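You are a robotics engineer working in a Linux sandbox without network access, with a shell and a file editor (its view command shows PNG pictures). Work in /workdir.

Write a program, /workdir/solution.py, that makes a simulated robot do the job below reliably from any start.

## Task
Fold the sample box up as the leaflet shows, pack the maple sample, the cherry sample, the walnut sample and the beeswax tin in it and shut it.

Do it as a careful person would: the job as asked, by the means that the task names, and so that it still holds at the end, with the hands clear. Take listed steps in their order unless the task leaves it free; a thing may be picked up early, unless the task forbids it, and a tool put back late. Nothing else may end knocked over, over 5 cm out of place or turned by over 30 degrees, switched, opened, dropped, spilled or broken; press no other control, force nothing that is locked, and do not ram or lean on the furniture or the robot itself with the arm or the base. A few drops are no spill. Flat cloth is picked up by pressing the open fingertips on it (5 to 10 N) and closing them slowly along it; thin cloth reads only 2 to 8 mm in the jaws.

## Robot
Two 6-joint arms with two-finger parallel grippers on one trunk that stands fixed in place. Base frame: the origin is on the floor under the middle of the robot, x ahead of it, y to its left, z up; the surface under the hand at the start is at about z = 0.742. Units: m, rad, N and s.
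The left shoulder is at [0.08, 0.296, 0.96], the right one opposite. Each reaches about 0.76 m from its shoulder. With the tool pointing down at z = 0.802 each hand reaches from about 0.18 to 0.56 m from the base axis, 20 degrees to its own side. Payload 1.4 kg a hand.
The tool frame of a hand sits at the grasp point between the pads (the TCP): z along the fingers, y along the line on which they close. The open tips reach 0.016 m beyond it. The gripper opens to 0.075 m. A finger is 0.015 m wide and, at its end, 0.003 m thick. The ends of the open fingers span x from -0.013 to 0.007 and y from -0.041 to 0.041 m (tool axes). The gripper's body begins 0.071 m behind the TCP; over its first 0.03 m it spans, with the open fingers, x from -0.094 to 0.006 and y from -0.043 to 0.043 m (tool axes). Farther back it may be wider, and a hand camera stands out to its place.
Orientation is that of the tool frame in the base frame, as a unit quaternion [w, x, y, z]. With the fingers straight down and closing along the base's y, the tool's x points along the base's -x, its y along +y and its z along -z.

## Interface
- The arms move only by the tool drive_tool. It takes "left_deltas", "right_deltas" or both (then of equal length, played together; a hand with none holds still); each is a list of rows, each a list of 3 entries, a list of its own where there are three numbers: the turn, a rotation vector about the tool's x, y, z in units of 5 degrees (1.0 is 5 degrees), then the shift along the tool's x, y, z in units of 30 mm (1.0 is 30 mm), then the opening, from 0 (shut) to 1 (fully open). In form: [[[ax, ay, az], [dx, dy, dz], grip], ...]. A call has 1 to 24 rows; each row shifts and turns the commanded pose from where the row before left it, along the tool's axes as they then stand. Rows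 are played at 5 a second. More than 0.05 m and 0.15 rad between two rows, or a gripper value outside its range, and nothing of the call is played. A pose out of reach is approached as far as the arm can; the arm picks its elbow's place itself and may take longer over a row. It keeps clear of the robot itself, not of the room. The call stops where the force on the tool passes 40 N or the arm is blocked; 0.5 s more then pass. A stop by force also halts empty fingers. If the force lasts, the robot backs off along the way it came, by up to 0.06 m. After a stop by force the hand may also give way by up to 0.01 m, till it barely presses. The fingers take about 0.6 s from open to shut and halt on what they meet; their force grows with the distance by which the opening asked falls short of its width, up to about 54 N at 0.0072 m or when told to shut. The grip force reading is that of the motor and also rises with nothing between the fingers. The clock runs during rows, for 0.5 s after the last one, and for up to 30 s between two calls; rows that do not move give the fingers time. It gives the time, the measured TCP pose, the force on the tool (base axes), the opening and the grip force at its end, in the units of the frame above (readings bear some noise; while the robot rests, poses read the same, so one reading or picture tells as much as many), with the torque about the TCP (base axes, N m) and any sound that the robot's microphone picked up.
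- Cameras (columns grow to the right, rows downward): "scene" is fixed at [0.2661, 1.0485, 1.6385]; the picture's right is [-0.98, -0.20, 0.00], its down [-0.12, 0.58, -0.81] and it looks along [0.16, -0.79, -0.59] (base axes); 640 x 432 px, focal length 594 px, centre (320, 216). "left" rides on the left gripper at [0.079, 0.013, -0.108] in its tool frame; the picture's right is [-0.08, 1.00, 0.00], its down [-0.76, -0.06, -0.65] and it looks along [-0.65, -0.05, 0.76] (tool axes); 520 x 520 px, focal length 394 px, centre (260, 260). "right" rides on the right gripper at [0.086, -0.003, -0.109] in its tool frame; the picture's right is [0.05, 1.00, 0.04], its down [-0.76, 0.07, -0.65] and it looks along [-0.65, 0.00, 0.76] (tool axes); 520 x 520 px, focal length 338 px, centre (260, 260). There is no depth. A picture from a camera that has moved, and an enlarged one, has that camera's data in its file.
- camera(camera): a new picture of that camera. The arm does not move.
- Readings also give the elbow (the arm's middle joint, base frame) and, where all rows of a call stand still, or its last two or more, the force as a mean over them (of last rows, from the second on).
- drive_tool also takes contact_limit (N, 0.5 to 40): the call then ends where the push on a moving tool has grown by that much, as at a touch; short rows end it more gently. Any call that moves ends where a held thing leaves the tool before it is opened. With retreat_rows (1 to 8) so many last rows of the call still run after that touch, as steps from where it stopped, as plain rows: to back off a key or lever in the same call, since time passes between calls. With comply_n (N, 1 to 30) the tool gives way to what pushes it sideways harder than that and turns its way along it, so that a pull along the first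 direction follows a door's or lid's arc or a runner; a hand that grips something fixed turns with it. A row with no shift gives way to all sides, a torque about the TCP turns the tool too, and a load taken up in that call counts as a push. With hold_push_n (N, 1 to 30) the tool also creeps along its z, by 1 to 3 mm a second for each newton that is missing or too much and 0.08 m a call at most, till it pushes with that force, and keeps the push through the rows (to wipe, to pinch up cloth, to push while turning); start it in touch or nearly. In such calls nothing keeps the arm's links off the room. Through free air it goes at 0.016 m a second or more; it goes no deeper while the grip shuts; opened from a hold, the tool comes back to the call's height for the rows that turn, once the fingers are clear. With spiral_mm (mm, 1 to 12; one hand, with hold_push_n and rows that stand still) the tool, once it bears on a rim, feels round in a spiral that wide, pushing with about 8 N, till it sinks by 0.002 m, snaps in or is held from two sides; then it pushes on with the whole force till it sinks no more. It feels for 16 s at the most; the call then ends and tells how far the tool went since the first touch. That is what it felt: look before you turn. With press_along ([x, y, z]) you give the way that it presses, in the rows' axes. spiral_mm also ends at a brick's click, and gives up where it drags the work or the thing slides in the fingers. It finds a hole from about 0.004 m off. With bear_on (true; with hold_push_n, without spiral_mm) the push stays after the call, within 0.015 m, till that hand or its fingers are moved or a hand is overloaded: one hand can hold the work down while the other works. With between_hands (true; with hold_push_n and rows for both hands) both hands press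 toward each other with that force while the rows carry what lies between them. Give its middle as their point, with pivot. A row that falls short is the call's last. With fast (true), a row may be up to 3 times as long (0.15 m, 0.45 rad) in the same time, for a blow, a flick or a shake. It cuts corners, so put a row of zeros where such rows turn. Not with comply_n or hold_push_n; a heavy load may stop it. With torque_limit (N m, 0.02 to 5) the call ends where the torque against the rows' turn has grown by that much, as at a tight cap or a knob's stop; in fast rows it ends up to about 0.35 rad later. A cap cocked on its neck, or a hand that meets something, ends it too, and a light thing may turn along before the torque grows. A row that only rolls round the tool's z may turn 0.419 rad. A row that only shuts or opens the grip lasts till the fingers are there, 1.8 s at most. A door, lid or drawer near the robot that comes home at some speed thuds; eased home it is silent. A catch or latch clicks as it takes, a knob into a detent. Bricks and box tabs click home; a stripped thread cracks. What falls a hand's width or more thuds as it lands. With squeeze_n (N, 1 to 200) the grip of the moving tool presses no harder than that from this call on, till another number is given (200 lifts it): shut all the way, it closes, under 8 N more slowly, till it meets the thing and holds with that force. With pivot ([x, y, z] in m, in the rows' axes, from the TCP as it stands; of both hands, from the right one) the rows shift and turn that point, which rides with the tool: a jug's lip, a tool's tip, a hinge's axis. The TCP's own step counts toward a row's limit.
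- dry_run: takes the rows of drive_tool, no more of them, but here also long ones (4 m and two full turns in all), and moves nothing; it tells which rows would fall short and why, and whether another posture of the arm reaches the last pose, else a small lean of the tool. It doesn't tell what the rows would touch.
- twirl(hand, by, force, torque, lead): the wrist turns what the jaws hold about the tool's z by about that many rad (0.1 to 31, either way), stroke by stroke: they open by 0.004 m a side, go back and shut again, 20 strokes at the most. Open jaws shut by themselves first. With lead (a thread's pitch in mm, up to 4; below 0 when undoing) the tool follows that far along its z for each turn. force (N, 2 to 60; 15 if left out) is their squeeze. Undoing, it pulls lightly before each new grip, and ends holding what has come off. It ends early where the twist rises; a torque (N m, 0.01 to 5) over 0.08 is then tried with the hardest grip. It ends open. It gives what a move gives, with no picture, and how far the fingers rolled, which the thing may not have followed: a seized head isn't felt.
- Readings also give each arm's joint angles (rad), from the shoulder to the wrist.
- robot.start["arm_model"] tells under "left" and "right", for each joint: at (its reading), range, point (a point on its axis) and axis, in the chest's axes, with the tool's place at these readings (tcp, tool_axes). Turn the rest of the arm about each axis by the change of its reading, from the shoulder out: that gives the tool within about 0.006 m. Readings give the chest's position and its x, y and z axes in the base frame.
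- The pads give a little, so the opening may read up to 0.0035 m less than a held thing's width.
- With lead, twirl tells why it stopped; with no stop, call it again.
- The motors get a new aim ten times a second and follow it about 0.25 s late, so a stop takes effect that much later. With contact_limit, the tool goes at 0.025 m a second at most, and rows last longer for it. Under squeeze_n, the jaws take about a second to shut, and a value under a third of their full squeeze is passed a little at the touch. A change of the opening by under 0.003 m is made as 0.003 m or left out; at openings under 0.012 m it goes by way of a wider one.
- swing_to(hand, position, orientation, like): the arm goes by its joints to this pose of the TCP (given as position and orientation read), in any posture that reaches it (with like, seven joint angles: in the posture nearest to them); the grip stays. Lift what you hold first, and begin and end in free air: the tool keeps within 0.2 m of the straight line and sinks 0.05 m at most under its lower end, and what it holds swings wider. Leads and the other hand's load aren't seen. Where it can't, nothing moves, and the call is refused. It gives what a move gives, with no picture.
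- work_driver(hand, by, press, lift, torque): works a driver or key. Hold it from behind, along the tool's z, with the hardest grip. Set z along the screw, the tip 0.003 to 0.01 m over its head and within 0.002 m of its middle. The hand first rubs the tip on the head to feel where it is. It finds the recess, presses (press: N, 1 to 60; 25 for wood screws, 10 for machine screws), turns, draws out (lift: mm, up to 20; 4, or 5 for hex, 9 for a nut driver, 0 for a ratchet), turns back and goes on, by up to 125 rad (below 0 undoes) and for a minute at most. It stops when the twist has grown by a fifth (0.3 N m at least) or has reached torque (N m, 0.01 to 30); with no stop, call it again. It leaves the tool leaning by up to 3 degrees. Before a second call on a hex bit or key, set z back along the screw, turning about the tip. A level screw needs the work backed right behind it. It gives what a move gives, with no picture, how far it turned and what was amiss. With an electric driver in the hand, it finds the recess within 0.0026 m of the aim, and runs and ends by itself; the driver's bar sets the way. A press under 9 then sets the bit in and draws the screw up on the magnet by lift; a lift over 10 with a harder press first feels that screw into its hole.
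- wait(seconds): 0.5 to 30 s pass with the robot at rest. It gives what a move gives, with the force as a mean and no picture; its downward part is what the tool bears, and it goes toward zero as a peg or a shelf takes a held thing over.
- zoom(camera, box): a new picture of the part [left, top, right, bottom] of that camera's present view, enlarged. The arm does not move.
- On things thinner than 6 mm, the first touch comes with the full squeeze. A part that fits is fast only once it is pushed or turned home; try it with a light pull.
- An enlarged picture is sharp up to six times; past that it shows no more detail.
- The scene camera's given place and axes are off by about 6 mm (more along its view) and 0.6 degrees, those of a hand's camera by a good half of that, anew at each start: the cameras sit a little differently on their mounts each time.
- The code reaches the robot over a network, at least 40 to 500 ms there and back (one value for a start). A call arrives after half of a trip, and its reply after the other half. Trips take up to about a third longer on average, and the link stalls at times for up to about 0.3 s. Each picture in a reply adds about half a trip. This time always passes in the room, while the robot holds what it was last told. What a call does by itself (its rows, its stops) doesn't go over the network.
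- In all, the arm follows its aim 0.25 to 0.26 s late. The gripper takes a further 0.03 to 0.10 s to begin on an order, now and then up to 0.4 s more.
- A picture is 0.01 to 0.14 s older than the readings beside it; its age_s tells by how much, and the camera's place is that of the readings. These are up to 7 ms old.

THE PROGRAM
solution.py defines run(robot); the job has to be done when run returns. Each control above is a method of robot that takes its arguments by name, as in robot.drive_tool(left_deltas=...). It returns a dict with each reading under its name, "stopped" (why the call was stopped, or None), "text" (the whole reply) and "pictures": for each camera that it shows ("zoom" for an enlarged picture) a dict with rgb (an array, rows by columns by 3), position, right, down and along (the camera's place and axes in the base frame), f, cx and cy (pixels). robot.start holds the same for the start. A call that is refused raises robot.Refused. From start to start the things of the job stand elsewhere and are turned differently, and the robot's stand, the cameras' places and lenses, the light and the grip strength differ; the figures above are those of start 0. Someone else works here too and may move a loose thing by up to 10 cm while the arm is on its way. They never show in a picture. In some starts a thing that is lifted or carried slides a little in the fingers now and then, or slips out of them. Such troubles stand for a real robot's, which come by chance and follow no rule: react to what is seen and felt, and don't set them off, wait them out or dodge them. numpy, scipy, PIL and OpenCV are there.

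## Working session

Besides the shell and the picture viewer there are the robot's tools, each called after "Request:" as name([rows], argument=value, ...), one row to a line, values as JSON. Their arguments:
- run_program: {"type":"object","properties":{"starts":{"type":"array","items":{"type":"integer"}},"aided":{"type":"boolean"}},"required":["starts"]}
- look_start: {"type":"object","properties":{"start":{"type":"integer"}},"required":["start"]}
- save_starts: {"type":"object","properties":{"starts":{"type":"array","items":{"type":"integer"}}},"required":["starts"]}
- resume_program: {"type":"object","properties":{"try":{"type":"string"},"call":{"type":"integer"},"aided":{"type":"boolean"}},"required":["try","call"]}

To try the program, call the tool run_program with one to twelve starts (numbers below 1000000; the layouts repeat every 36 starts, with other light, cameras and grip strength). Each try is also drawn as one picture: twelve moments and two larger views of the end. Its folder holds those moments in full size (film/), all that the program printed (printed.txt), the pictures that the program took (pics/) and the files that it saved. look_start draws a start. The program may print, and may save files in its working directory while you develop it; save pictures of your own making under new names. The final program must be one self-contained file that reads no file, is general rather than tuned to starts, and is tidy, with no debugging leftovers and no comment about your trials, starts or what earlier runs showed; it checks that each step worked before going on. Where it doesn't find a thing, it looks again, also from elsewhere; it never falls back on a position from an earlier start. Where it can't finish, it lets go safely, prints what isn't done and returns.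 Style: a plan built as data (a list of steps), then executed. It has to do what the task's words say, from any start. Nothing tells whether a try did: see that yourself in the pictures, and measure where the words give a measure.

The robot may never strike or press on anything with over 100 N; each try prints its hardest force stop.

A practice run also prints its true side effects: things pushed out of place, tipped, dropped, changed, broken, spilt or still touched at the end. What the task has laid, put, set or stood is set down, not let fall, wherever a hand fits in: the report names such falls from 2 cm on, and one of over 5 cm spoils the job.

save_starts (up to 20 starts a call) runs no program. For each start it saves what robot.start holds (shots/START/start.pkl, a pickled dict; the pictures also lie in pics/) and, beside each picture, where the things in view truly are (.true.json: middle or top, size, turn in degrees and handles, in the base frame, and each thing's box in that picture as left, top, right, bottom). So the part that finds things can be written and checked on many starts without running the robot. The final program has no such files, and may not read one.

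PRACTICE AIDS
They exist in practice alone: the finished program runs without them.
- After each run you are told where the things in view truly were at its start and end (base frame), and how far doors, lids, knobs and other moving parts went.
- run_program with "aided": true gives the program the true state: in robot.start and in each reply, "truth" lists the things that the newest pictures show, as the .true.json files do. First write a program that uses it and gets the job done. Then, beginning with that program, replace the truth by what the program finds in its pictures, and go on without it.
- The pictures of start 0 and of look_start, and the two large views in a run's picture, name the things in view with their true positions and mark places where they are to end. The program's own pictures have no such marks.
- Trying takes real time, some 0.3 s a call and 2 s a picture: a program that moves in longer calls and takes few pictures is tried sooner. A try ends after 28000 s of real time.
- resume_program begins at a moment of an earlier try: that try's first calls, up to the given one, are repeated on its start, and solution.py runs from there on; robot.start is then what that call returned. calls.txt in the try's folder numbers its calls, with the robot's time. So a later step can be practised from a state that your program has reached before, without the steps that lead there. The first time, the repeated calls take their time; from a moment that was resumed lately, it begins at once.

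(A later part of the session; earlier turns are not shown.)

Request:
run_program(starts=[81,85,92,93,94,95,96,97,98,99,100,101], aided=true)

```text
start 81: the program ran to its end; ended at 1519 s after 737 calls; force stops 1, the hardest at 40 N; side effects: none; picture: runs/135_start81/film.png
truly, at the start (base frame, m): sample box middle [0.469, 0.008, 0.748], turned 172.0 degrees; maple sample middle [0.337, 0.336, 0.756], turned -100.0 degrees; sample box inside top [0.469, 0.006, 0.749], turned 172.0 degrees; cherry sample middle [0.575, 0.427, 0.756], turned 56.0 degrees; walnut sample middle [0.643, 0.282, 0.756], turned 99.0 degrees; beeswax tin middle [0.491, -0.358, 0.756], turned -74.0 degrees; sample box lid flap middle [0.426, -0.296, 0.748], turned to 0.0 degrees (shut 90.0, open 0.0); sample box right lid wing middle [0.329, -0.187, 0.748], turned to 0.0 degrees (shut 90.0, open 0.0); sample box lid middle [0.44, -0.199, 0.748], turned to 0.0 degrees (shut 90.0, open 0.0); sample box left lid wing middle [0.55, -0.218, 0.748], turned to 0.0 degrees (shut 90.0, open 0.0); sample box right back ear middle [0.333, -0.081, 0.748], turned to 0.0 degrees (shut 90.0, open 0.0); sample box back wall middle [0.454, -0.098, 0.748], turned to -0.0 degrees (shut 90.0, open 0.0); maple panel middle [0.35, 0.874, 0.819], turned -98.0 degrees
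truly, at the end (base frame, m): sample box middle [0.397, -0.002, 0.748], turned -179.0 degrees; sample box right back ear middle [0.331, -0.082, 0.773], turned to 89.5 degrees (shut 90.0, open 0.0); sample box right front ear middle [0.328, 0.074, 0.773], turned to 89.6 degrees (shut 90.0, open 0.0); sample box wall top middle [0.395, 0.076, 0.799], turned to 83.4 degrees (shut 90.0, open 0.0); sample box back wall middle [0.399, -0.085, 0.773], turned to 87.7 degrees (shut 90.0, open 0.0); sample box front wall middle [0.395, 0.08, 0.773], turned to 89.5 degrees (shut 90.0, open 0.0); sample box inner wall middle [0.395, 0.073, 0.774], turned to 95.9 degrees (shut 90.0, open 0.0); sample box lid flap middle [0.395, 0.068, 0.771], turned to 84.7 degrees (shut 90.0, open 0.0); sample box right lid wing middle [0.305, -0.009, 0.776], turned to 90.4 degrees (shut 90.0, open 0.0); sample box right side middle [0.301, -0.005, 0.773], turned to 90.3 degrees (shut 90.0, open 0.0); sample box lid middle [0.397, -0.009, 0.795], turned to 94.8 degrees (shut 90.0, open 0.0)
truly, parts that move: sample box lid flap turns from 90 (shut) to 0 (open) degrees: 0 at the start, 0 to 99.7 on the way, 84.7 at the end; sample box right lid wing turns from 90 (shut) to 0 (open) degrees: 0 at the start, -0.1 to 172 on the way, 90.4 at the end; sample box lid turns from 90 (shut) to 0 (open) degrees: 0 at the start, -4.7 to 94.8 on the way, 94.8 at the end; sample box left lid wing turns from 90 (shut) to 0 (open) degrees: 0 at the start, 0 to 172 on the way, 92.7 at the end; sample box right back ear turns from 90 (shut) to 0 (open) degrees: 0 at the start, -45.7 to 167.3 on the way, 89.5 at the end; sample box back wall turns from 90 (shut) to 0 (open) degrees: -0 at the start, -11.5 to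 90.5 on the way, 87.7 at the end; sample box right front ear turns from 90 (shut) to 0 (open) degrees: -0 at the start, -38.4 to 168.3 on the way, 89.6 at the end; sample box inner wall turns from 90 (shut) to 0 (open) degrees: -0 at the start, -0 to 110.3 on the way, 95.9 at the end
e=89.6 lf=84.7 rbe=89.5 rfe=89.6 rlw=90.4 rs=90.3 wt=83.4 box [0.397, -0.002, 0.748] -179.0 tilt 0

start 85: the simulator could not run this start; take another

start 92: the simulator could not run this start; take another

start 93: the program ran to its end; ended at 1572 s after 758 calls; force stops 1, the hardest at 40 N; side effects: none; picture: runs/135_start93/film.png
truly, at the start (base frame, m): sample box middle [0.48, 0.195, 0.746], turned -175.0 degrees; maple sample middle [0.559, 0.418, 0.754], turned -20.0 degrees; sample box inside top [0.48, 0.194, 0.747], turned -175.0 degrees; cherry sample middle [0.301, 0.494, 0.754], turned -129.0 degrees; walnut sample middle [0.452, 0.469, 0.754], turned -36.0 degrees; beeswax tin middle [0.574, -0.281, 0.754], turned -168.0 degrees; sample box right front ear middle [0.349, 0.291, 0.746], turned to -0.0 degrees (shut 90.0, open 0.0); sample box right back ear middle [0.369, 0.077, 0.746], turned to 0.0 degrees (shut 90.0, open 0.0); sample box right lid wing middle [0.389, -0.027, 0.746], turned to 0.0 degrees (shut 90.0, open 0.0); sample box inner wall middle [0.465, 0.359, 0.746], turned to -0.0 degrees (shut 90.0, open 0.0); sample box wall top middle [0.467, 0.331, 0.746], turned to -0.0 degrees (shut 90.0, open 0.0); sample box front wall middle [0.47, 0.302, 0.746], turned to -0.0 degrees (shut 90.0, open 0.0); sample box right side middle [0.359, 0.184, 0.746], turned to 0.0 degrees (shut 90.0, open 0.0);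 sample box lid middle [0.5, -0.013, 0.746], turned to 0.0 degrees (shut 90.0, open 0.0); sample box back wall middle [0.49, 0.088, 0.746], turned to -0.0 degrees (shut 90.0, open 0.0); sample box lid flap middle [0.509, -0.11, 0.746], turned to 0.0 degrees (shut 90.0, open 0.0)
truly, at the end (base frame, m): sample box middle [0.394, 0.0, 0.746], turned -179.0 degrees; sample box right front ear middle [0.326, 0.077, 0.772], turned to 89.6 degrees (shut 90.0, open 0.0); sample box right back ear middle [0.326, -0.079, 0.772], turned to 89.5 degrees (shut 90.0, open 0.0); sample box wall top middle [0.393, 0.078, 0.797], turned to 84.8 degrees (shut 90.0, open 0.0); sample box front wall middle [0.393, 0.081, 0.772], turned to 89.5 degrees (shut 90.0, open 0.0); sample box inner wall middle [0.393, 0.074, 0.773], turned to 94.4 degrees (shut 90.0, open 0.0); sample box back wall middle [0.394, -0.083, 0.772], turned to 87.7 degrees (shut 90.0, open 0.0); sample box lid flap middle [0.393, 0.07, 0.769], turned to 84.9 degrees (shut 90.0, open 0.0); sample box right side middle [0.297, -0.001, 0.772], turned to 89.9 degrees (shut 90.0, open 0.0); sample box right lid wing middle [0.302, -0.006, 0.774], turned to 90.8 degrees (shut 90.0, open 0.0); sample box lid middle [0.394, -0.007, 0.794], turned to 94.8 degrees (shut 90.0, open 0.0)
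truly, parts that move: sample box right front ear turns from 90 (shut) to 0 (open) degrees: -0 at the start, -40.7 to 168.9 on the way, 89.6 at the end; sample box right back ear turns from 90 (shut) to 0 (open) degrees: 0 at the start, -46.8 to 167.8 on the way, 89.5 at the end; sample box right lid wing turns from 90 (shut) to 0 (open) degrees: 0 at the start, -0.1 to 172 on the way, 90.8 at the end; sample box inner wall turns from 90 (shut) to 0 (open) degrees: -0 at the start, -0 to 110.3 on the way, 94.4 at the end; sample box wall top turns from 90 (shut) to 0 (open) degrees: -0 at the start, -0 to 98.3 on the way, 84.8 at the end; sample box front wall turns from 90 (shut) to 0 (open) degrees: -0 at the start, -0.2 to 90.6 on the way, 89.5 at the end; sample box right side turns from 90 (shut) to 0 (open) degrees: 0 at the start, 0 to 151.5 on the way, 89.9 at the end; sample box lid turns from 90 (shut) to 0 (open) degrees: 0 at the start, -3.6 to 94.8 on the way, 94.8 at the end
 lfe=89.6 lf=84.9 rbe=89.5 rfe=89.6 rlw=90.8 rs=89.9 wt=84.8 box [0.394, 0.0, 0.746] -179.0 tilt 0

start 94: the program ran to its end; ended at 1510 s after 765 calls; force stops 0; side effects: none; picture: runs/135_start94/film.png
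truly, at the start (base frame, m): sample box middle [0.416, -0.013, 0.746], turned 171.0 degrees; maple sample middle [0.688, 0.142, 0.753], turned -80.0 degrees; sample box inside top [0.416, -0.015, 0.748], turned 171.0 degrees; cherry sample middle [0.435, 0.31, 0.753], turned 58.0 degrees; walnut sample middle [0.451, 0.216, 0.753], turned 180.0 degrees; beeswax tin middle [0.438, -0.433, 0.755], turned -97.0 degrees; sample box right back ear middle [0.279, -0.1, 0.746], turned to 0.0 degrees (shut 90.0, open 0.0); sample box right lid wing middle [0.273, -0.206, 0.746], turned to 0.0 degrees (shut 90.0, open 0.0); sample box back wall middle [0.4, -0.119, 0.746], turned to -0.0 degrees (shut 90.0, open 0.0); sample box lid middle [0.384, -0.22, 0.746], turned to 0.0 degrees (shut 90.0, open 0.0); sample box right side middle [0.295, 0.006, 0.746], turned to 0.0 degrees (shut 90.0, open 0.0); sample box lid flap middle [0.369, -0.316, 0.746], turned to 0.0 degrees (shut 90.0, open 0.0); sample box left lid wing middle [0.494, -0.24, 0.746], turned to 0.0 degrees (shut 90.0, open 0.0); sample box left back ear middle [0.52, -0.137, 0.746], turned to 0.0 degrees (shut 90.0, open 0.0); sample box right front ear middle [0.312, 0.112, 0.746], turned to -0.0 degrees (shut 90.0, open 0.0); sample box left side middle [0.537, -0.032, 0.746], turned to 0.0 degrees (shut 90.0, open 0.0)
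truly, at the end (base frame, m): sample box middle [0.391, 0.013, 0.746], turned 175.0 degrees; sample box right front ear middle [0.331, 0.097, 0.772], turned to 89.6 degrees (shut 90.0, open 0.0); sample box right back ear middle [0.317, -0.059, 0.772], turned to 89.5 degrees (shut 90.0, open 0.0); sample box wall top middle [0.398, 0.091, 0.798], turned to 85.6 degrees (shut 90.0, open 0.0); sample box back wall middle [0.384, -0.069, 0.772], turned to 87.7 degrees (shut 90.0, open 0.0); sample box front wall middle [0.399, 0.094, 0.772], turned to 89.5 degrees (shut 90.0, open 0.0); sample box inner wall middle [0.398, 0.087, 0.773], turned to 93.6 degrees (shut 90.0, open 0.0); sample box lid flap middle [0.398, 0.083, 0.769], turned to 84.9 degrees (shut 90.0, open 0.0); sample box right side middle [0.295, 0.021, 0.772], turned to 89.8 degrees (shut 90.0, open 0.0); sample box right lid wing middle [0.301, 0.016, 0.774], turned to 94.6 degrees (shut 90.0, open 0.0); sample box lid middle [0.391, 0.006, 0.794], turned to 94.8 degrees (shut 90.0, open 0.0)
truly, parts that move: sample box right back ear turns from 90 (shut) to 0 (open) degrees: 0 at the start, -54.5 to 166.7 on the way, 89.5 at the end; sample box right lid wing turns from 90 (shut) to 0 (open) degrees: 0 at the start, 0 to 172 on the way, 94.6 at the end; sample box back wall turns from 90 (shut) to 0 (open) degrees: -0 at the start, -9.8 to 90.5 on the way, 87.7 at the end; sample box lid turns from 90 (shut) to 0 (open) degrees: 0 at the start, -3.2 to 94.8 on the way, 94.8 at the end; sample box right side turns from 90 (shut) to 0 (open) degrees: 0 at the start, 0 to 153.7 on the way, 89.8 at the end; sample box lid flap turns from 90 (shut) to 0 (open) degrees: 0 at the start, 0 to 97.8 on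 the way, 84.9 at the end; sample box left lid wing turns from 90 (shut) to 0 (open) degrees: 0 at the start, 0 to 172 on the way, 91.5 at the end; sample box left back ear turns from 90 (shut) to 0 (open) degrees: 0 at the start, -29.7 to 169.1 on the way, 89.5 at the end
lbe=89.5 lf=84.9 rbe=89.5 rfe=89.6 rlw=94.6 rs=89.8 wt=85.6 box [0.391, 0.013, 0.746] 175.0 tilt 0

start 95: the simulator could not run this start; take another

start 96: the program ran to its end; ended at 1461 s after 740 calls; force stops 0; side effects: none; picture: runs/135_start96/film.png
truly, at the start (base frame, m): sample box middle [0.335, 0.054, 0.741], turned -165.0 degrees; maple sample middle [0.348, 0.4, 0.749], turned -75.0 degrees; sample box inside top [0.336, 0.052, 0.743], turned -165.0 degrees; cherry sample middle [0.576, 0.198, 0.749], turned 0.0 degrees; walnut sample middle [0.496, 0.39, 0.749], turned 169.0 degrees; beeswax tin middle [0.428, -0.366, 0.749], turned -86.0 degrees; sample box right back ear middle [0.244, -0.08, 0.741], turned to 0.0 degrees (shut 90.0, open 0.0); sample box right side middle [0.217, 0.023, 0.741], turned to 0.0 degrees (shut 90.0, open 0.0); sample box back wall middle [0.362, -0.05, 0.741], turned to -0.0 degrees (shut 90.0, open 0.0); sample box right lid wing middle [0.281, -0.18, 0.741], turned to 0.0 degrees (shut 90.0, open 0.0); sample box lid middle [0.388, -0.149, 0.741], turned to 0.0 degrees (shut 90.0, open 0.0); sample box right front ear middle [0.19, 0.127, 0.741], turned to -0.0 degrees (shut 90.0, open 0.0); sample box front wall middle [0.308, 0.158, 0.741], turned to -0.0 degrees (shut 90.0, open 0.0); sample box left back ear middle [0.48, -0.019, 0.741], turned to 0.0 degrees (shut 90.0, open 0.0); sample box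 left side middle [0.454, 0.084, 0.741], turned to 0.0 degrees (shut 90.0, open 0.0); sample box wall top middle [0.301, 0.185, 0.741], turned to -0.0 degrees (shut 90.0, open 0.0)
truly, at the end (base frame, m): sample box middle [0.392, -0.008, 0.741], turned -179.0 degrees; sample box right back ear middle [0.325, -0.087, 0.767], turned to 89.5 degrees (shut 90.0, open 0.0); sample box back wall middle [0.393, -0.091, 0.767], turned to 87.7 degrees (shut 90.0, open 0.0); sample box wall top middle [0.392, 0.07, 0.793], turned to 78.6 degrees (shut 90.0, open 0.0); sample box front wall middle [0.392, 0.074, 0.767], turned to 89.6 degrees (shut 90.0, open 0.0); sample box inner wall middle [0.392, 0.066, 0.769], turned to 100.5 degrees (shut 90.0, open 0.0); sample box right lid wing middle [0.301, -0.014, 0.769], turned to 92.1 degrees (shut 90.0, open 0.0); sample box right side middle [0.296, -0.009, 0.767], turned to 90.3 degrees (shut 90.0, open 0.0); sample box lid flap middle [0.392, 0.062, 0.765], turned to 85.0 degrees (shut 90.0, open 0.0); sample box lid middle [0.392, -0.015, 0.789], turned to 94.8 degrees (shut 90.0, open 0.0)
truly, parts that move: sample box right back ear turns from 90 (shut) to 0 (open) degrees: 0 at the start, -33.5 to 172 on the way, 89.5 at the end; sample box right side turns from 90 (shut) to 0 (open) degrees: 0 at the start, 0 to 148 on the way, 90.3 at the end; sample box back wall turns from 90 (shut) to 0 (open) degrees: -0 at the start, -12.9 to 90.5 on the way, 87.7 at the end; sample box right lid wing turns from 90 (shut) to 0 (open) degrees: 0 at the start, 0 to 172 on the way, 92.1 at the end; sample box lid turns from 90 (shut) to 0 (open) degrees: 0 at the start, -5.8 to 94.8 on the way, 94.8 at the end; sample box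 right front ear turns from 90 (shut) to 0 (open) degrees: -0 at the start, -26.5 to 166.6 on the way, 89.6 at the end; sample box front wall turns from 90 (shut) to 0 (open) degrees: -0 at the start, -0.1 to 90.6 on the way, 89.6 at the end; sample box left back ear turns from 90 (shut) to 0 (open) degrees: 0 at the start, -34.9 to 166.7 on the way, 89.5 at the end
lbe=89.5 lf=85 rbe=89.5 rfe=89.6 rlw=92.1 rs=90.3 wt=78.6 box [0.392, -0.008, 0.741] -179.0 tilt 0

start 97: the program ran to its end; ended at 1594 s after 754 calls; force stops 0; side effects: none; picture: runs/135_start97/film.png
truly, at the start (base frame, m): sample box middle [0.422, 0.059, 0.75], turned 162.0 degrees; maple sample middle [0.408, 0.451, 0.758], turned -149.0 degrees; sample box inside top [0.422, 0.057, 0.752], turned 162.0 degrees; cherry sample middle [0.647, 0.241, 0.758], turned 13.0 degrees; walnut sample middle [0.574, 0.362, 0.758], turned -89.0 degrees; beeswax tin middle [0.413, -0.355, 0.758], turned 143.0 degrees; sample box right back ear middle [0.273, -0.005, 0.75], turned to 0.0 degrees (shut 90.0, open 0.0); sample box right front ear middle [0.339, 0.199, 0.75], turned to -0.0 degrees (shut 90.0, open 0.0); sample box right lid wing middle [0.251, -0.109, 0.75], turned to 0.0 degrees (shut 90.0, open 0.0); sample box inner wall middle [0.472, 0.216, 0.75], turned to -0.0 degrees (shut 90.0, open 0.0); sample box wall top middle [0.464, 0.189, 0.75], turned to -0.0 degrees (shut 90.0, open 0.0); sample box front wall middle [0.455, 0.161, 0.75], turned to -0.0 degrees (shut 90.0, open 0.0); sample box back wall middle [0.389, -0.043, 0.75], turned to -0.0 degrees (shut 90.0, open 0.0); sample box lid middle [0.358, -0.14, 0.75], turned to -0.0 degrees (shut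 90.0, open 0.0); sample box right side middle [0.306, 0.096, 0.75], turned to -0.0 degrees (shut 90.0, open 0.0); sample box lid flap middle [0.329, -0.233, 0.75], turned to 0.0 degrees (shut 90.0, open 0.0)
truly, at the end (base frame, m): sample box wall top middle [0.396, 0.078, 0.801], turned to 86.0 degrees (shut 90.0, open 0.0); sample box back wall middle [0.4, -0.083, 0.776], turned to 87.7 degrees (shut 90.0, open 0.0); sample box front wall middle [0.396, 0.081, 0.776], turned to 89.5 degrees (shut 90.0, open 0.0); sample box inner wall middle [0.396, 0.074, 0.777], turned to 93.2 degrees (shut 90.0, open 0.0); sample box lid flap middle [0.396, 0.069, 0.773], turned to 85.0 degrees (shut 90.0, open 0.0); sample box right lid wing middle [0.307, -0.008, 0.778], turned to 93.1 degrees (shut 90.0, open 0.0); sample box right side middle [0.302, -0.004, 0.776], turned to 90.1 degrees (shut 90.0, open 0.0); sample box lid middle [0.398, -0.008, 0.798], turned to 94.8 degrees (shut 90.0, open 0.0)
truly, parts that move: sample box right back ear turns from 90 (shut) to 0 (open) degrees: 0 at the start, -73 to 166.6 on the way, 89.5 at the end; sample box right front ear turns from 90 (shut) to 0 (open) degrees: -0 at the start, -69.8 to 168.8 on the way, 89.6 at the end; sample box right lid wing turns from 90 (shut) to 0 (open) degrees: 0 at the start, 0 to 172 on the way, 93.1 at the end; sample box inner wall turns from 90 (shut) to 0 (open) degrees: -0 at the start, -0 to 108.9 on the way, 93.2 at the end; sample box wall top turns from 90 (shut) to 0 (open) degrees: -0 at the start, -0 to 98.4 on the way, 86 at the end; sample box front wall turns from 90 (shut) to 0 (open) degrees: -0 at the start, -0.1 to 90.6 on the way, 89.5 at the end; sample box back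 wall turns from 90 (shut) to 0 (open) degrees: -0 at the start, -11.7 to 90.5 on the way, 87.7 at the end; sample box lid turns from 90 (shut) to 0 (open) degrees: -0 at the start, -4.9 to 94.8 on the way, 94.8 at the end
.2 lid=94.8 lf=85 rbe=89.5 rfe=89.6 rlw=93.1 rs=90.1 wt=86 box [0.398, -0.001, 0.75] -178.0 tilt 0

start 98: the program ran to its end; ended at 1445 s after 750 calls; force stops 0; side effects: none; picture: runs/135_start98/film.png
truly, at the start (base frame, m): sample box middle [0.355, 0.128, 0.748], turned 156.0 degrees; maple sample middle [0.309, 0.48, 0.756], turned -41.0 degrees; sample box inside top [0.354, 0.127, 0.75], turned 156.0 degrees; cherry sample middle [0.435, 0.434, 0.756], turned 92.0 degrees; walnut sample middle [0.317, 0.358, 0.756], turned -170.0 degrees; beeswax tin middle [0.33, -0.442, 0.757], turned -40.0 degrees; sample box right front ear middle [0.286, 0.275, 0.748], turned to -0.0 degrees (shut 90.0, open 0.0); sample box inner wall middle [0.421, 0.279, 0.748], turned to -0.0 degrees (shut 90.0, open 0.0); sample box wall top middle [0.409, 0.253, 0.748], turned to -0.0 degrees (shut 90.0, open 0.0); sample box front wall middle [0.398, 0.226, 0.748], turned to -0.0 degrees (shut 90.0, open 0.0); sample box right side middle [0.243, 0.177, 0.748], turned to 0.0 degrees (shut 90.0, open 0.0); sample box lid flap middle [0.232, -0.153, 0.748], turned to 0.0 degrees (shut 90.0, open 0.0); sample box left front ear middle [0.51, 0.178, 0.748], turned to -0.0 degrees (shut 90.0, open 0.0); sample box left lid wing middle [0.372, -0.111, 0.748], turned to 0.0 degrees (shut 90.0, open 0.0); sample box left side middle [0.467, 0.079, 0.748], turned to 0.0 degrees (shut 90.0, open 0.0); sample box lid middle [0.271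, -0.064, 0.748], turned to -0.0 degrees (shut 90.0, open 0.0)
truly, at the end (base frame, m): sample box wall top middle [0.391, 0.078, 0.8], turned to 83.2 degrees (shut 90.0, open 0.0); sample box back wall middle [0.387, -0.083, 0.774], turned to 87.7 degrees (shut 90.0, open 0.0); sample box front wall middle [0.391, 0.081, 0.774], turned to 89.5 degrees (shut 90.0, open 0.0); sample box inner wall middle [0.39, 0.074, 0.775], turned to 96.0 degrees (shut 90.0, open 0.0); sample box lid flap middle [0.39, 0.07, 0.772], turned to 85.0 degrees (shut 90.0, open 0.0); sample box right lid wing middle [0.297, -0.003, 0.776], turned to 89.6 degrees (shut 90.0, open 0.0); sample box right side middle [0.293, 0.001, 0.774], turned to 90.7 degrees (shut 90.0, open 0.0); sample box lid middle [0.389, -0.008, 0.796], turned to 94.8 degrees (shut 90.0, open 0.0)
truly, parts that move: sample box right front ear turns from 90 (shut) to 0 (open) degrees: -0 at the start, -47.9 to 169.4 on the way, 89.6 at the end; sample box inner wall turns from 90 (shut) to 0 (open) degrees: -0 at the start, -0 to 108.6 on the way, 96 at the end; sample box wall top turns from 90 (shut) to 0 (open) degrees: -0 at the start, -0 to 98.2 on the way, 83.2 at the end; sample box front wall turns from 90 (shut) to 0 (open) degrees: -0 at the start, -0.1 to 90.5 on the way, 89.5 at the end; sample box right side turns from 90 (shut) to 0 (open) degrees: 0 at the start, 0 to 154.1 on the way, 90.7 at the end; sample box lid flap turns from 90 (shut) to 0 (open) degrees: 0 at the start, 0 to 100.1 on the way, 85 at the end; sample box left front ear turns from 90 (shut) to 0 (open) degrees: -0 at the start, -70.9 to 167.3 on the way, 89.6 at the end; sample box left lid wing turns from 90 (shut) to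 0 (open) degrees: 0 at the start, 0 to 172 on the way, 92.4 at the end
 lbe=89.5 lf=85 rbe=89.5 rfe=89.6 rlw=89.6 rs=90.7 wt=83.2 box [0.389, -0.001, 0.748] 179.0 tilt 0

start 99: the simulator could not run this start; take another

start 100: the program ran to its end; ended at 1656 s after 759 calls; force stops 0; side effects: none; picture: runs/135_start100/film.png
truly, at the start (base frame, m): sample box middle [0.515, 0.024, 0.734], turned 142.0 degrees; maple sample middle [0.423, 0.442, 0.741], turned 81.0 degrees; sample box inside top [0.514, 0.023, 0.735], turned 142.0 degrees; cherry sample middle [0.329, 0.464, 0.741], turned -65.0 degrees; walnut sample middle [0.643, 0.328, 0.741], turned 125.0 degrees; beeswax tin middle [0.458, -0.464, 0.742], turned -175.0 degrees; sample box lid flap middle [0.325, -0.216, 0.734], turned to 0.0 degrees (shut 90.0, open 0.0); sample box left lid wing middle [0.471, -0.211, 0.734], turned to 0.0 degrees (shut 90.0, open 0.0); sample box lid middle [0.385, -0.139, 0.734], turned to 0.0 degrees (shut 90.0, open 0.0); sample box left back ear middle [0.545, -0.135, 0.734], turned to 0.0 degrees (shut 90.0, open 0.0)
truly, at the end (base frame, m): sample box middle [0.406, 0.001, 0.734], turned 179.0 degrees; sample box wall top middle [0.407, 0.08, 0.786], turned to 79.0 degrees (shut 90.0, open 0.0); sample box back wall middle [0.404, -0.081, 0.76], turned to 87.7 degrees (shut 90.0, open 0.0); sample box front wall middle [0.408, 0.083, 0.76], turned to 89.6 degrees (shut 90.0, open 0.0); sample box inner wall middle [0.407, 0.076, 0.761], turned to 100.1 degrees (shut 90.0, open 0.0); sample box lid flap middle [0.407, 0.071, 0.757], turned to 85.0 degrees (shut 90.0, open 0.0); sample box right lid wing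 middle [0.314, -0.002, 0.762], turned to 91.2 degrees (shut 90.0, open 0.0); sample box right side middle [0.309, 0.003, 0.76], turned to 90.3 degrees (shut 90.0, open 0.0); sample box lid middle [0.406, -0.006, 0.782], turned to 94.8 degrees (shut 90.0, open 0.0)
truly, parts that move: sample box lid flap turns from 90 (shut) to 0 (open) degrees: 0 at the start, 0 to 98 on the way, 85 at the end; sample box left lid wing turns from 90 (shut) to 0 (open) degrees: 0 at the start, 0 to 172 on the way, 93.2 at the end; sample box lid turns from 90 (shut) to 0 (open) degrees: 0 at the start, -3.6 to 94.8 on the way, 94.8 at the end; sample box left back ear turns from 90 (shut) to 0 (open) degrees: 0 at the start, -27.9 to 168.8 on the way, 89.5 at the end; sample box right front ear turns from 90 (shut) to 0 (open) degrees: -0 at the start, -37.9 to 170.8 on the way, 89.6 at the end; sample box right side turns from 90 (shut) to 0 (open) degrees: 0 at the start, 0 to 150.8 on the way, 90.3 at the end; sample box right lid wing turns from 90 (shut) to 0 (open) degrees: 0 at the start, 0 to 172 on the way, 91.2 at the end; sample box right back ear turns from 90 (shut) to 0 (open) degrees: 0 at the start, -44.5 to 167.5 on the way, 89.5 at the end
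0.1 lbe=89.5 lf=85 rbe=89.5 rfe=89.6 rlw=91.2 rs=90.3 wt=79 box [0.406, 0.001, 0.734] 179.0 tilt 0

start 101: the program ran to its end; ended at 1548 s after 738 calls; force stops 0; side effects: none; picture: runs/135_start101/film.png
truly, at the start (base frame, m): sample box middle [0.495, -0.092, 0.736], turned -13.0 degrees; maple sample middle [0.571, 0.311, 0.744], turned -71.0 degrees; sample box inside top [0.496, -0.091, 0.738], turned -13.0 degrees; cherry sample middle [0.433, 0.415, 0.744], turned 123.0 degrees; walnut sample middle [0.365, 0.304, 0.744], turned -88.0 degrees; beeswax tin middle [0.556, -0.431, 0.744], turned 58.0 degrees; sample box left lid wing middle [0.434, 0.14, 0.736], turned to 0.0 degrees (shut 90.0, open 0.0); sample box left back ear middle [0.4, 0.039, 0.736], turned to 0.0 degrees (shut 90.0, open 0.0); sample box lid middle [0.542, 0.112, 0.736], turned to 0.0 degrees (shut 90.0, open 0.0); sample box lid flap middle [0.564, 0.206, 0.736], turned to 0.0 degrees (shut 90.0, open 0.0); sample box back wall middle [0.519, 0.012, 0.736], turned to -0.0 degrees (shut 90.0, open 0.0); sample box left side middle [0.376, -0.065, 0.736], turned to 0.0 degrees (shut 90.0, open 0.0); sample box inner wall middle [0.458, -0.253, 0.736], turned to -0.0 degrees (shut 90.0, open 0.0); sample box right lid wing middle [0.652, 0.09, 0.736], turned to 0.0 degrees (shut 90.0, open 0.0); sample box left front ear middle [0.352, -0.17, 0.736], turned to -0.0 degrees (shut 90.0, open 0.0); sample box wall top middle [0.465, -0.225, 0.736], turned to -0.0 degrees (shut 90.0, open 0.0)
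truly, at the end (base frame, m): sample box middle [0.433, -0.007, 0.736], turned 3.0 degrees; maple sample middle [0.406, -0.055, 0.747], turned 3.0 degrees; sample box inside top [0.433, -0.005, 0.738], turned 3.0 degrees; cherry sample middle [0.402, -0.013, 0.747], turned -177.0 degrees; walnut sample middle [0.427, 0.044, 0.747], turned 3.0 degrees; beeswax tin middle [0.491, -0.022, 0.747], turned 62.0 degrees; sample box left front ear middle [0.37, -0.089, 0.762], turned to 89.6 degrees (shut 90.0, open 0.0); sample box left back ear middle [0.361, 0.068, 0.762], turned to 89.5 degrees (shut 90.0, open 0.0); sample box wall top middle [0.437, -0.085, 0.788], turned to 78.2 degrees (shut 90.0, open 0.0); sample box back wall middle [0.429, 0.076, 0.762], turned to 87.7 degrees (shut 90.0, open 0.0); sample box front wall middle [0.437, -0.089, 0.762], turned to 89.6 degrees (shut 90.0, open 0.0); sample box inner wall middle [0.437, -0.082, 0.763], turned to 100.8 degrees (shut 90.0, open 0.0); sample box lid flap middle [0.437, -0.077, 0.759], turned to 85.0 degrees (shut 90.0, open 0.0); sample box left side middle [0.337, -0.012, 0.762], turned to 89.7 degrees (shut 90.0, open 0.0); sample box left lid wing middle [0.341, -0.007, 0.764], turned to 89.4 degrees (shut 90.0, open 0.0)
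truly, parts that move: sample box left lid wing turns from 90 (shut) to 0 (open) degrees: 0 at the start, -0.1 to 172 on the way, 89.4 at the end; sample box left back ear turns from 90 (shut) to 0 (open) degrees: 0 at the start, -76.8 to 167 on the way, 89.5 at the end; sample box lid turns from 90 (shut) to 0 (open) degrees: 0 at the start, -1.8 to 94.8 on the way, 94.8 at the end; sample box lid flap turns from 90 (shut) to 0 (open) degrees: 0 at the start, 0 to 100.5 on the way, 85 at the end; sample box back wall turns from 90 (shut) to 0 (open) degrees: -0 at the start, -7.6 to 90.5 on the way, 87.7 at the end; sample box left side turns from 90 (shut) to 0 (open) degrees: 0 at the start, 0 to 160.6 on the way, 89.7 at the end; sample box inner wall turns from 90 (shut) to 0 (open) degrees: -0 at the start, -0 to 109.4 on the way, 100.8 at the end; sample box right lid wing turns from 90 (shut) to 0 (open) degrees: 0 at the start, 0 to 172 on the way, 92.7 at the end
.6 iw=100.8 lbe=89.5 lfe=89.6 llw=89.4 ls=89.7 lf=85 wt=78.2 box [0.433, -0.007, 0.736] 3.0 tilt 0
```

```bash
cd /workdir && ./outs 'Trouble|TROUBLE|GAVE UP$|ALL DONE|Error' | cut -c1-220
```

```text
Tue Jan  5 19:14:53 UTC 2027
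== /workdir/runs/135_start100
Trouble at the step 'fold in the wings and the flap': the near wing doesn't stay up.
   TROUBLE at call 556 fold bw=2.8 iw=97.6 lbe=90.7 llw=18.4 ls=91.4 lf=20.5 rbe=89.9 rlw=91.2 rs=90.3 box [0.398, 0.006, 0.738] -179.0 tilt 3
ALL DONE bw=87.7 fw=89.6 iw=100.1 lbe=89.5 lf=85 rbe=89.5 rfe=89.6 rlw=91.2 rs=90.3 wt=79 box [0.406, 0.001, 0.734] 179.0 tilt 0
== /workdir/runs/135_start101
ALL DONE bw=87.7 fw=89.6 iw=100.8 lbe=89.5 lfe=89.6 llw=89.4 ls=89.7 lf=85 wt=78.2 box [0.433, -0.007, 0.736] 3.0 tilt 0
== /workdir/runs/135_start81
ALL DONE bw=87.7 fw=89.5 iw=95.9 lfe=89.6 lf=84.7 rbe=89.5 rfe=89.6 rlw=90.4 rs=90.3 wt=83.4 box [0.397, -0.002, 0.748] -179.0 tilt 0
== /workdir/runs/135_start85
Trouble at the step 'start the wall top's crease': the wall top stays flat.
   TROUBLE at call 332 lever lfe=31.6 ls=81.3 rbe=-16.8 rfe=32.4 rs=75.9 wt=7.3 box [0.37, 0.075, 0.74] -180.0 tilt 0
== /workdir/runs/135_start92
== /workdir/runs/135_start93
Trouble at the step 'fold up the near side': the near side doesn't come off the table.
   TROUBLE at call 160 prise rs=12.6 box [0.456, 0.07, 0.746] -178.0 tilt 0
ALL DONE bw=87.7 fw=89.5 iw=94.4 lfe=89.6 lf=84.9 rbe=89.5 rfe=89.6 rlw=90.8 rs=89.9 wt=84.8 box [0.394, 0.0, 0.746] -179.0 tilt 0
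== /workdir/runs/135_start94
ALL DONE bw=87.7 fw=89.5 iw=93.6 lbe=89.5 lf=84.9 rbe=89.5 rfe=89.6 rlw=94.6 rs=89.8 wt=85.6 box [0.391, 0.013, 0.746] 175.0 tilt 0
== /workdir/runs/135_start95
== /workdir/runs/135_start96
ALL DONE bw=87.7 fw=89.6 iw=100.5 lbe=89.5 lf=85 rbe=89.5 rfe=89.6 rlw=92.1 rs=90.3 wt=78.6 box [0.392, -0.008, 0.741] -179.0 tilt 0
== /workdir/runs/135_start97
Trouble at the step 'set the things to pack aside': an arm was stopped on its way.
   TROUBLE at call 66 clear_bench>take>travel>swing>play  box [0.422, 0.059, 0.75] 162.0 tilt 0
ALL DONE bw=87.7 fw=89.5 iw=93.2 lid=94.8 lf=85 rbe=89.5 rfe=89.6 rlw=93.1 rs=90.1 wt=86 box [0.398, -0.001, 0.75] -178.0 tilt 0
== /workdir/runs/135_start98
Trouble at the step 'fold up the near side': the near side doesn't come off the table.
   TROUBLE at call 150 prise rs=11.9 box [0.439, 0.072, 0.749] -180.0 tilt 0
ALL DONE bw=87.7 fw=89.5 iw=96 lbe=89.5 lf=85 rbe=89.5 rfe=89.6 rlw=89.6 rs=90.7 wt=83.2 box [0.389, -0.001, 0.748] 179.0 tilt 0
== /workdir/runs/135_start99
```

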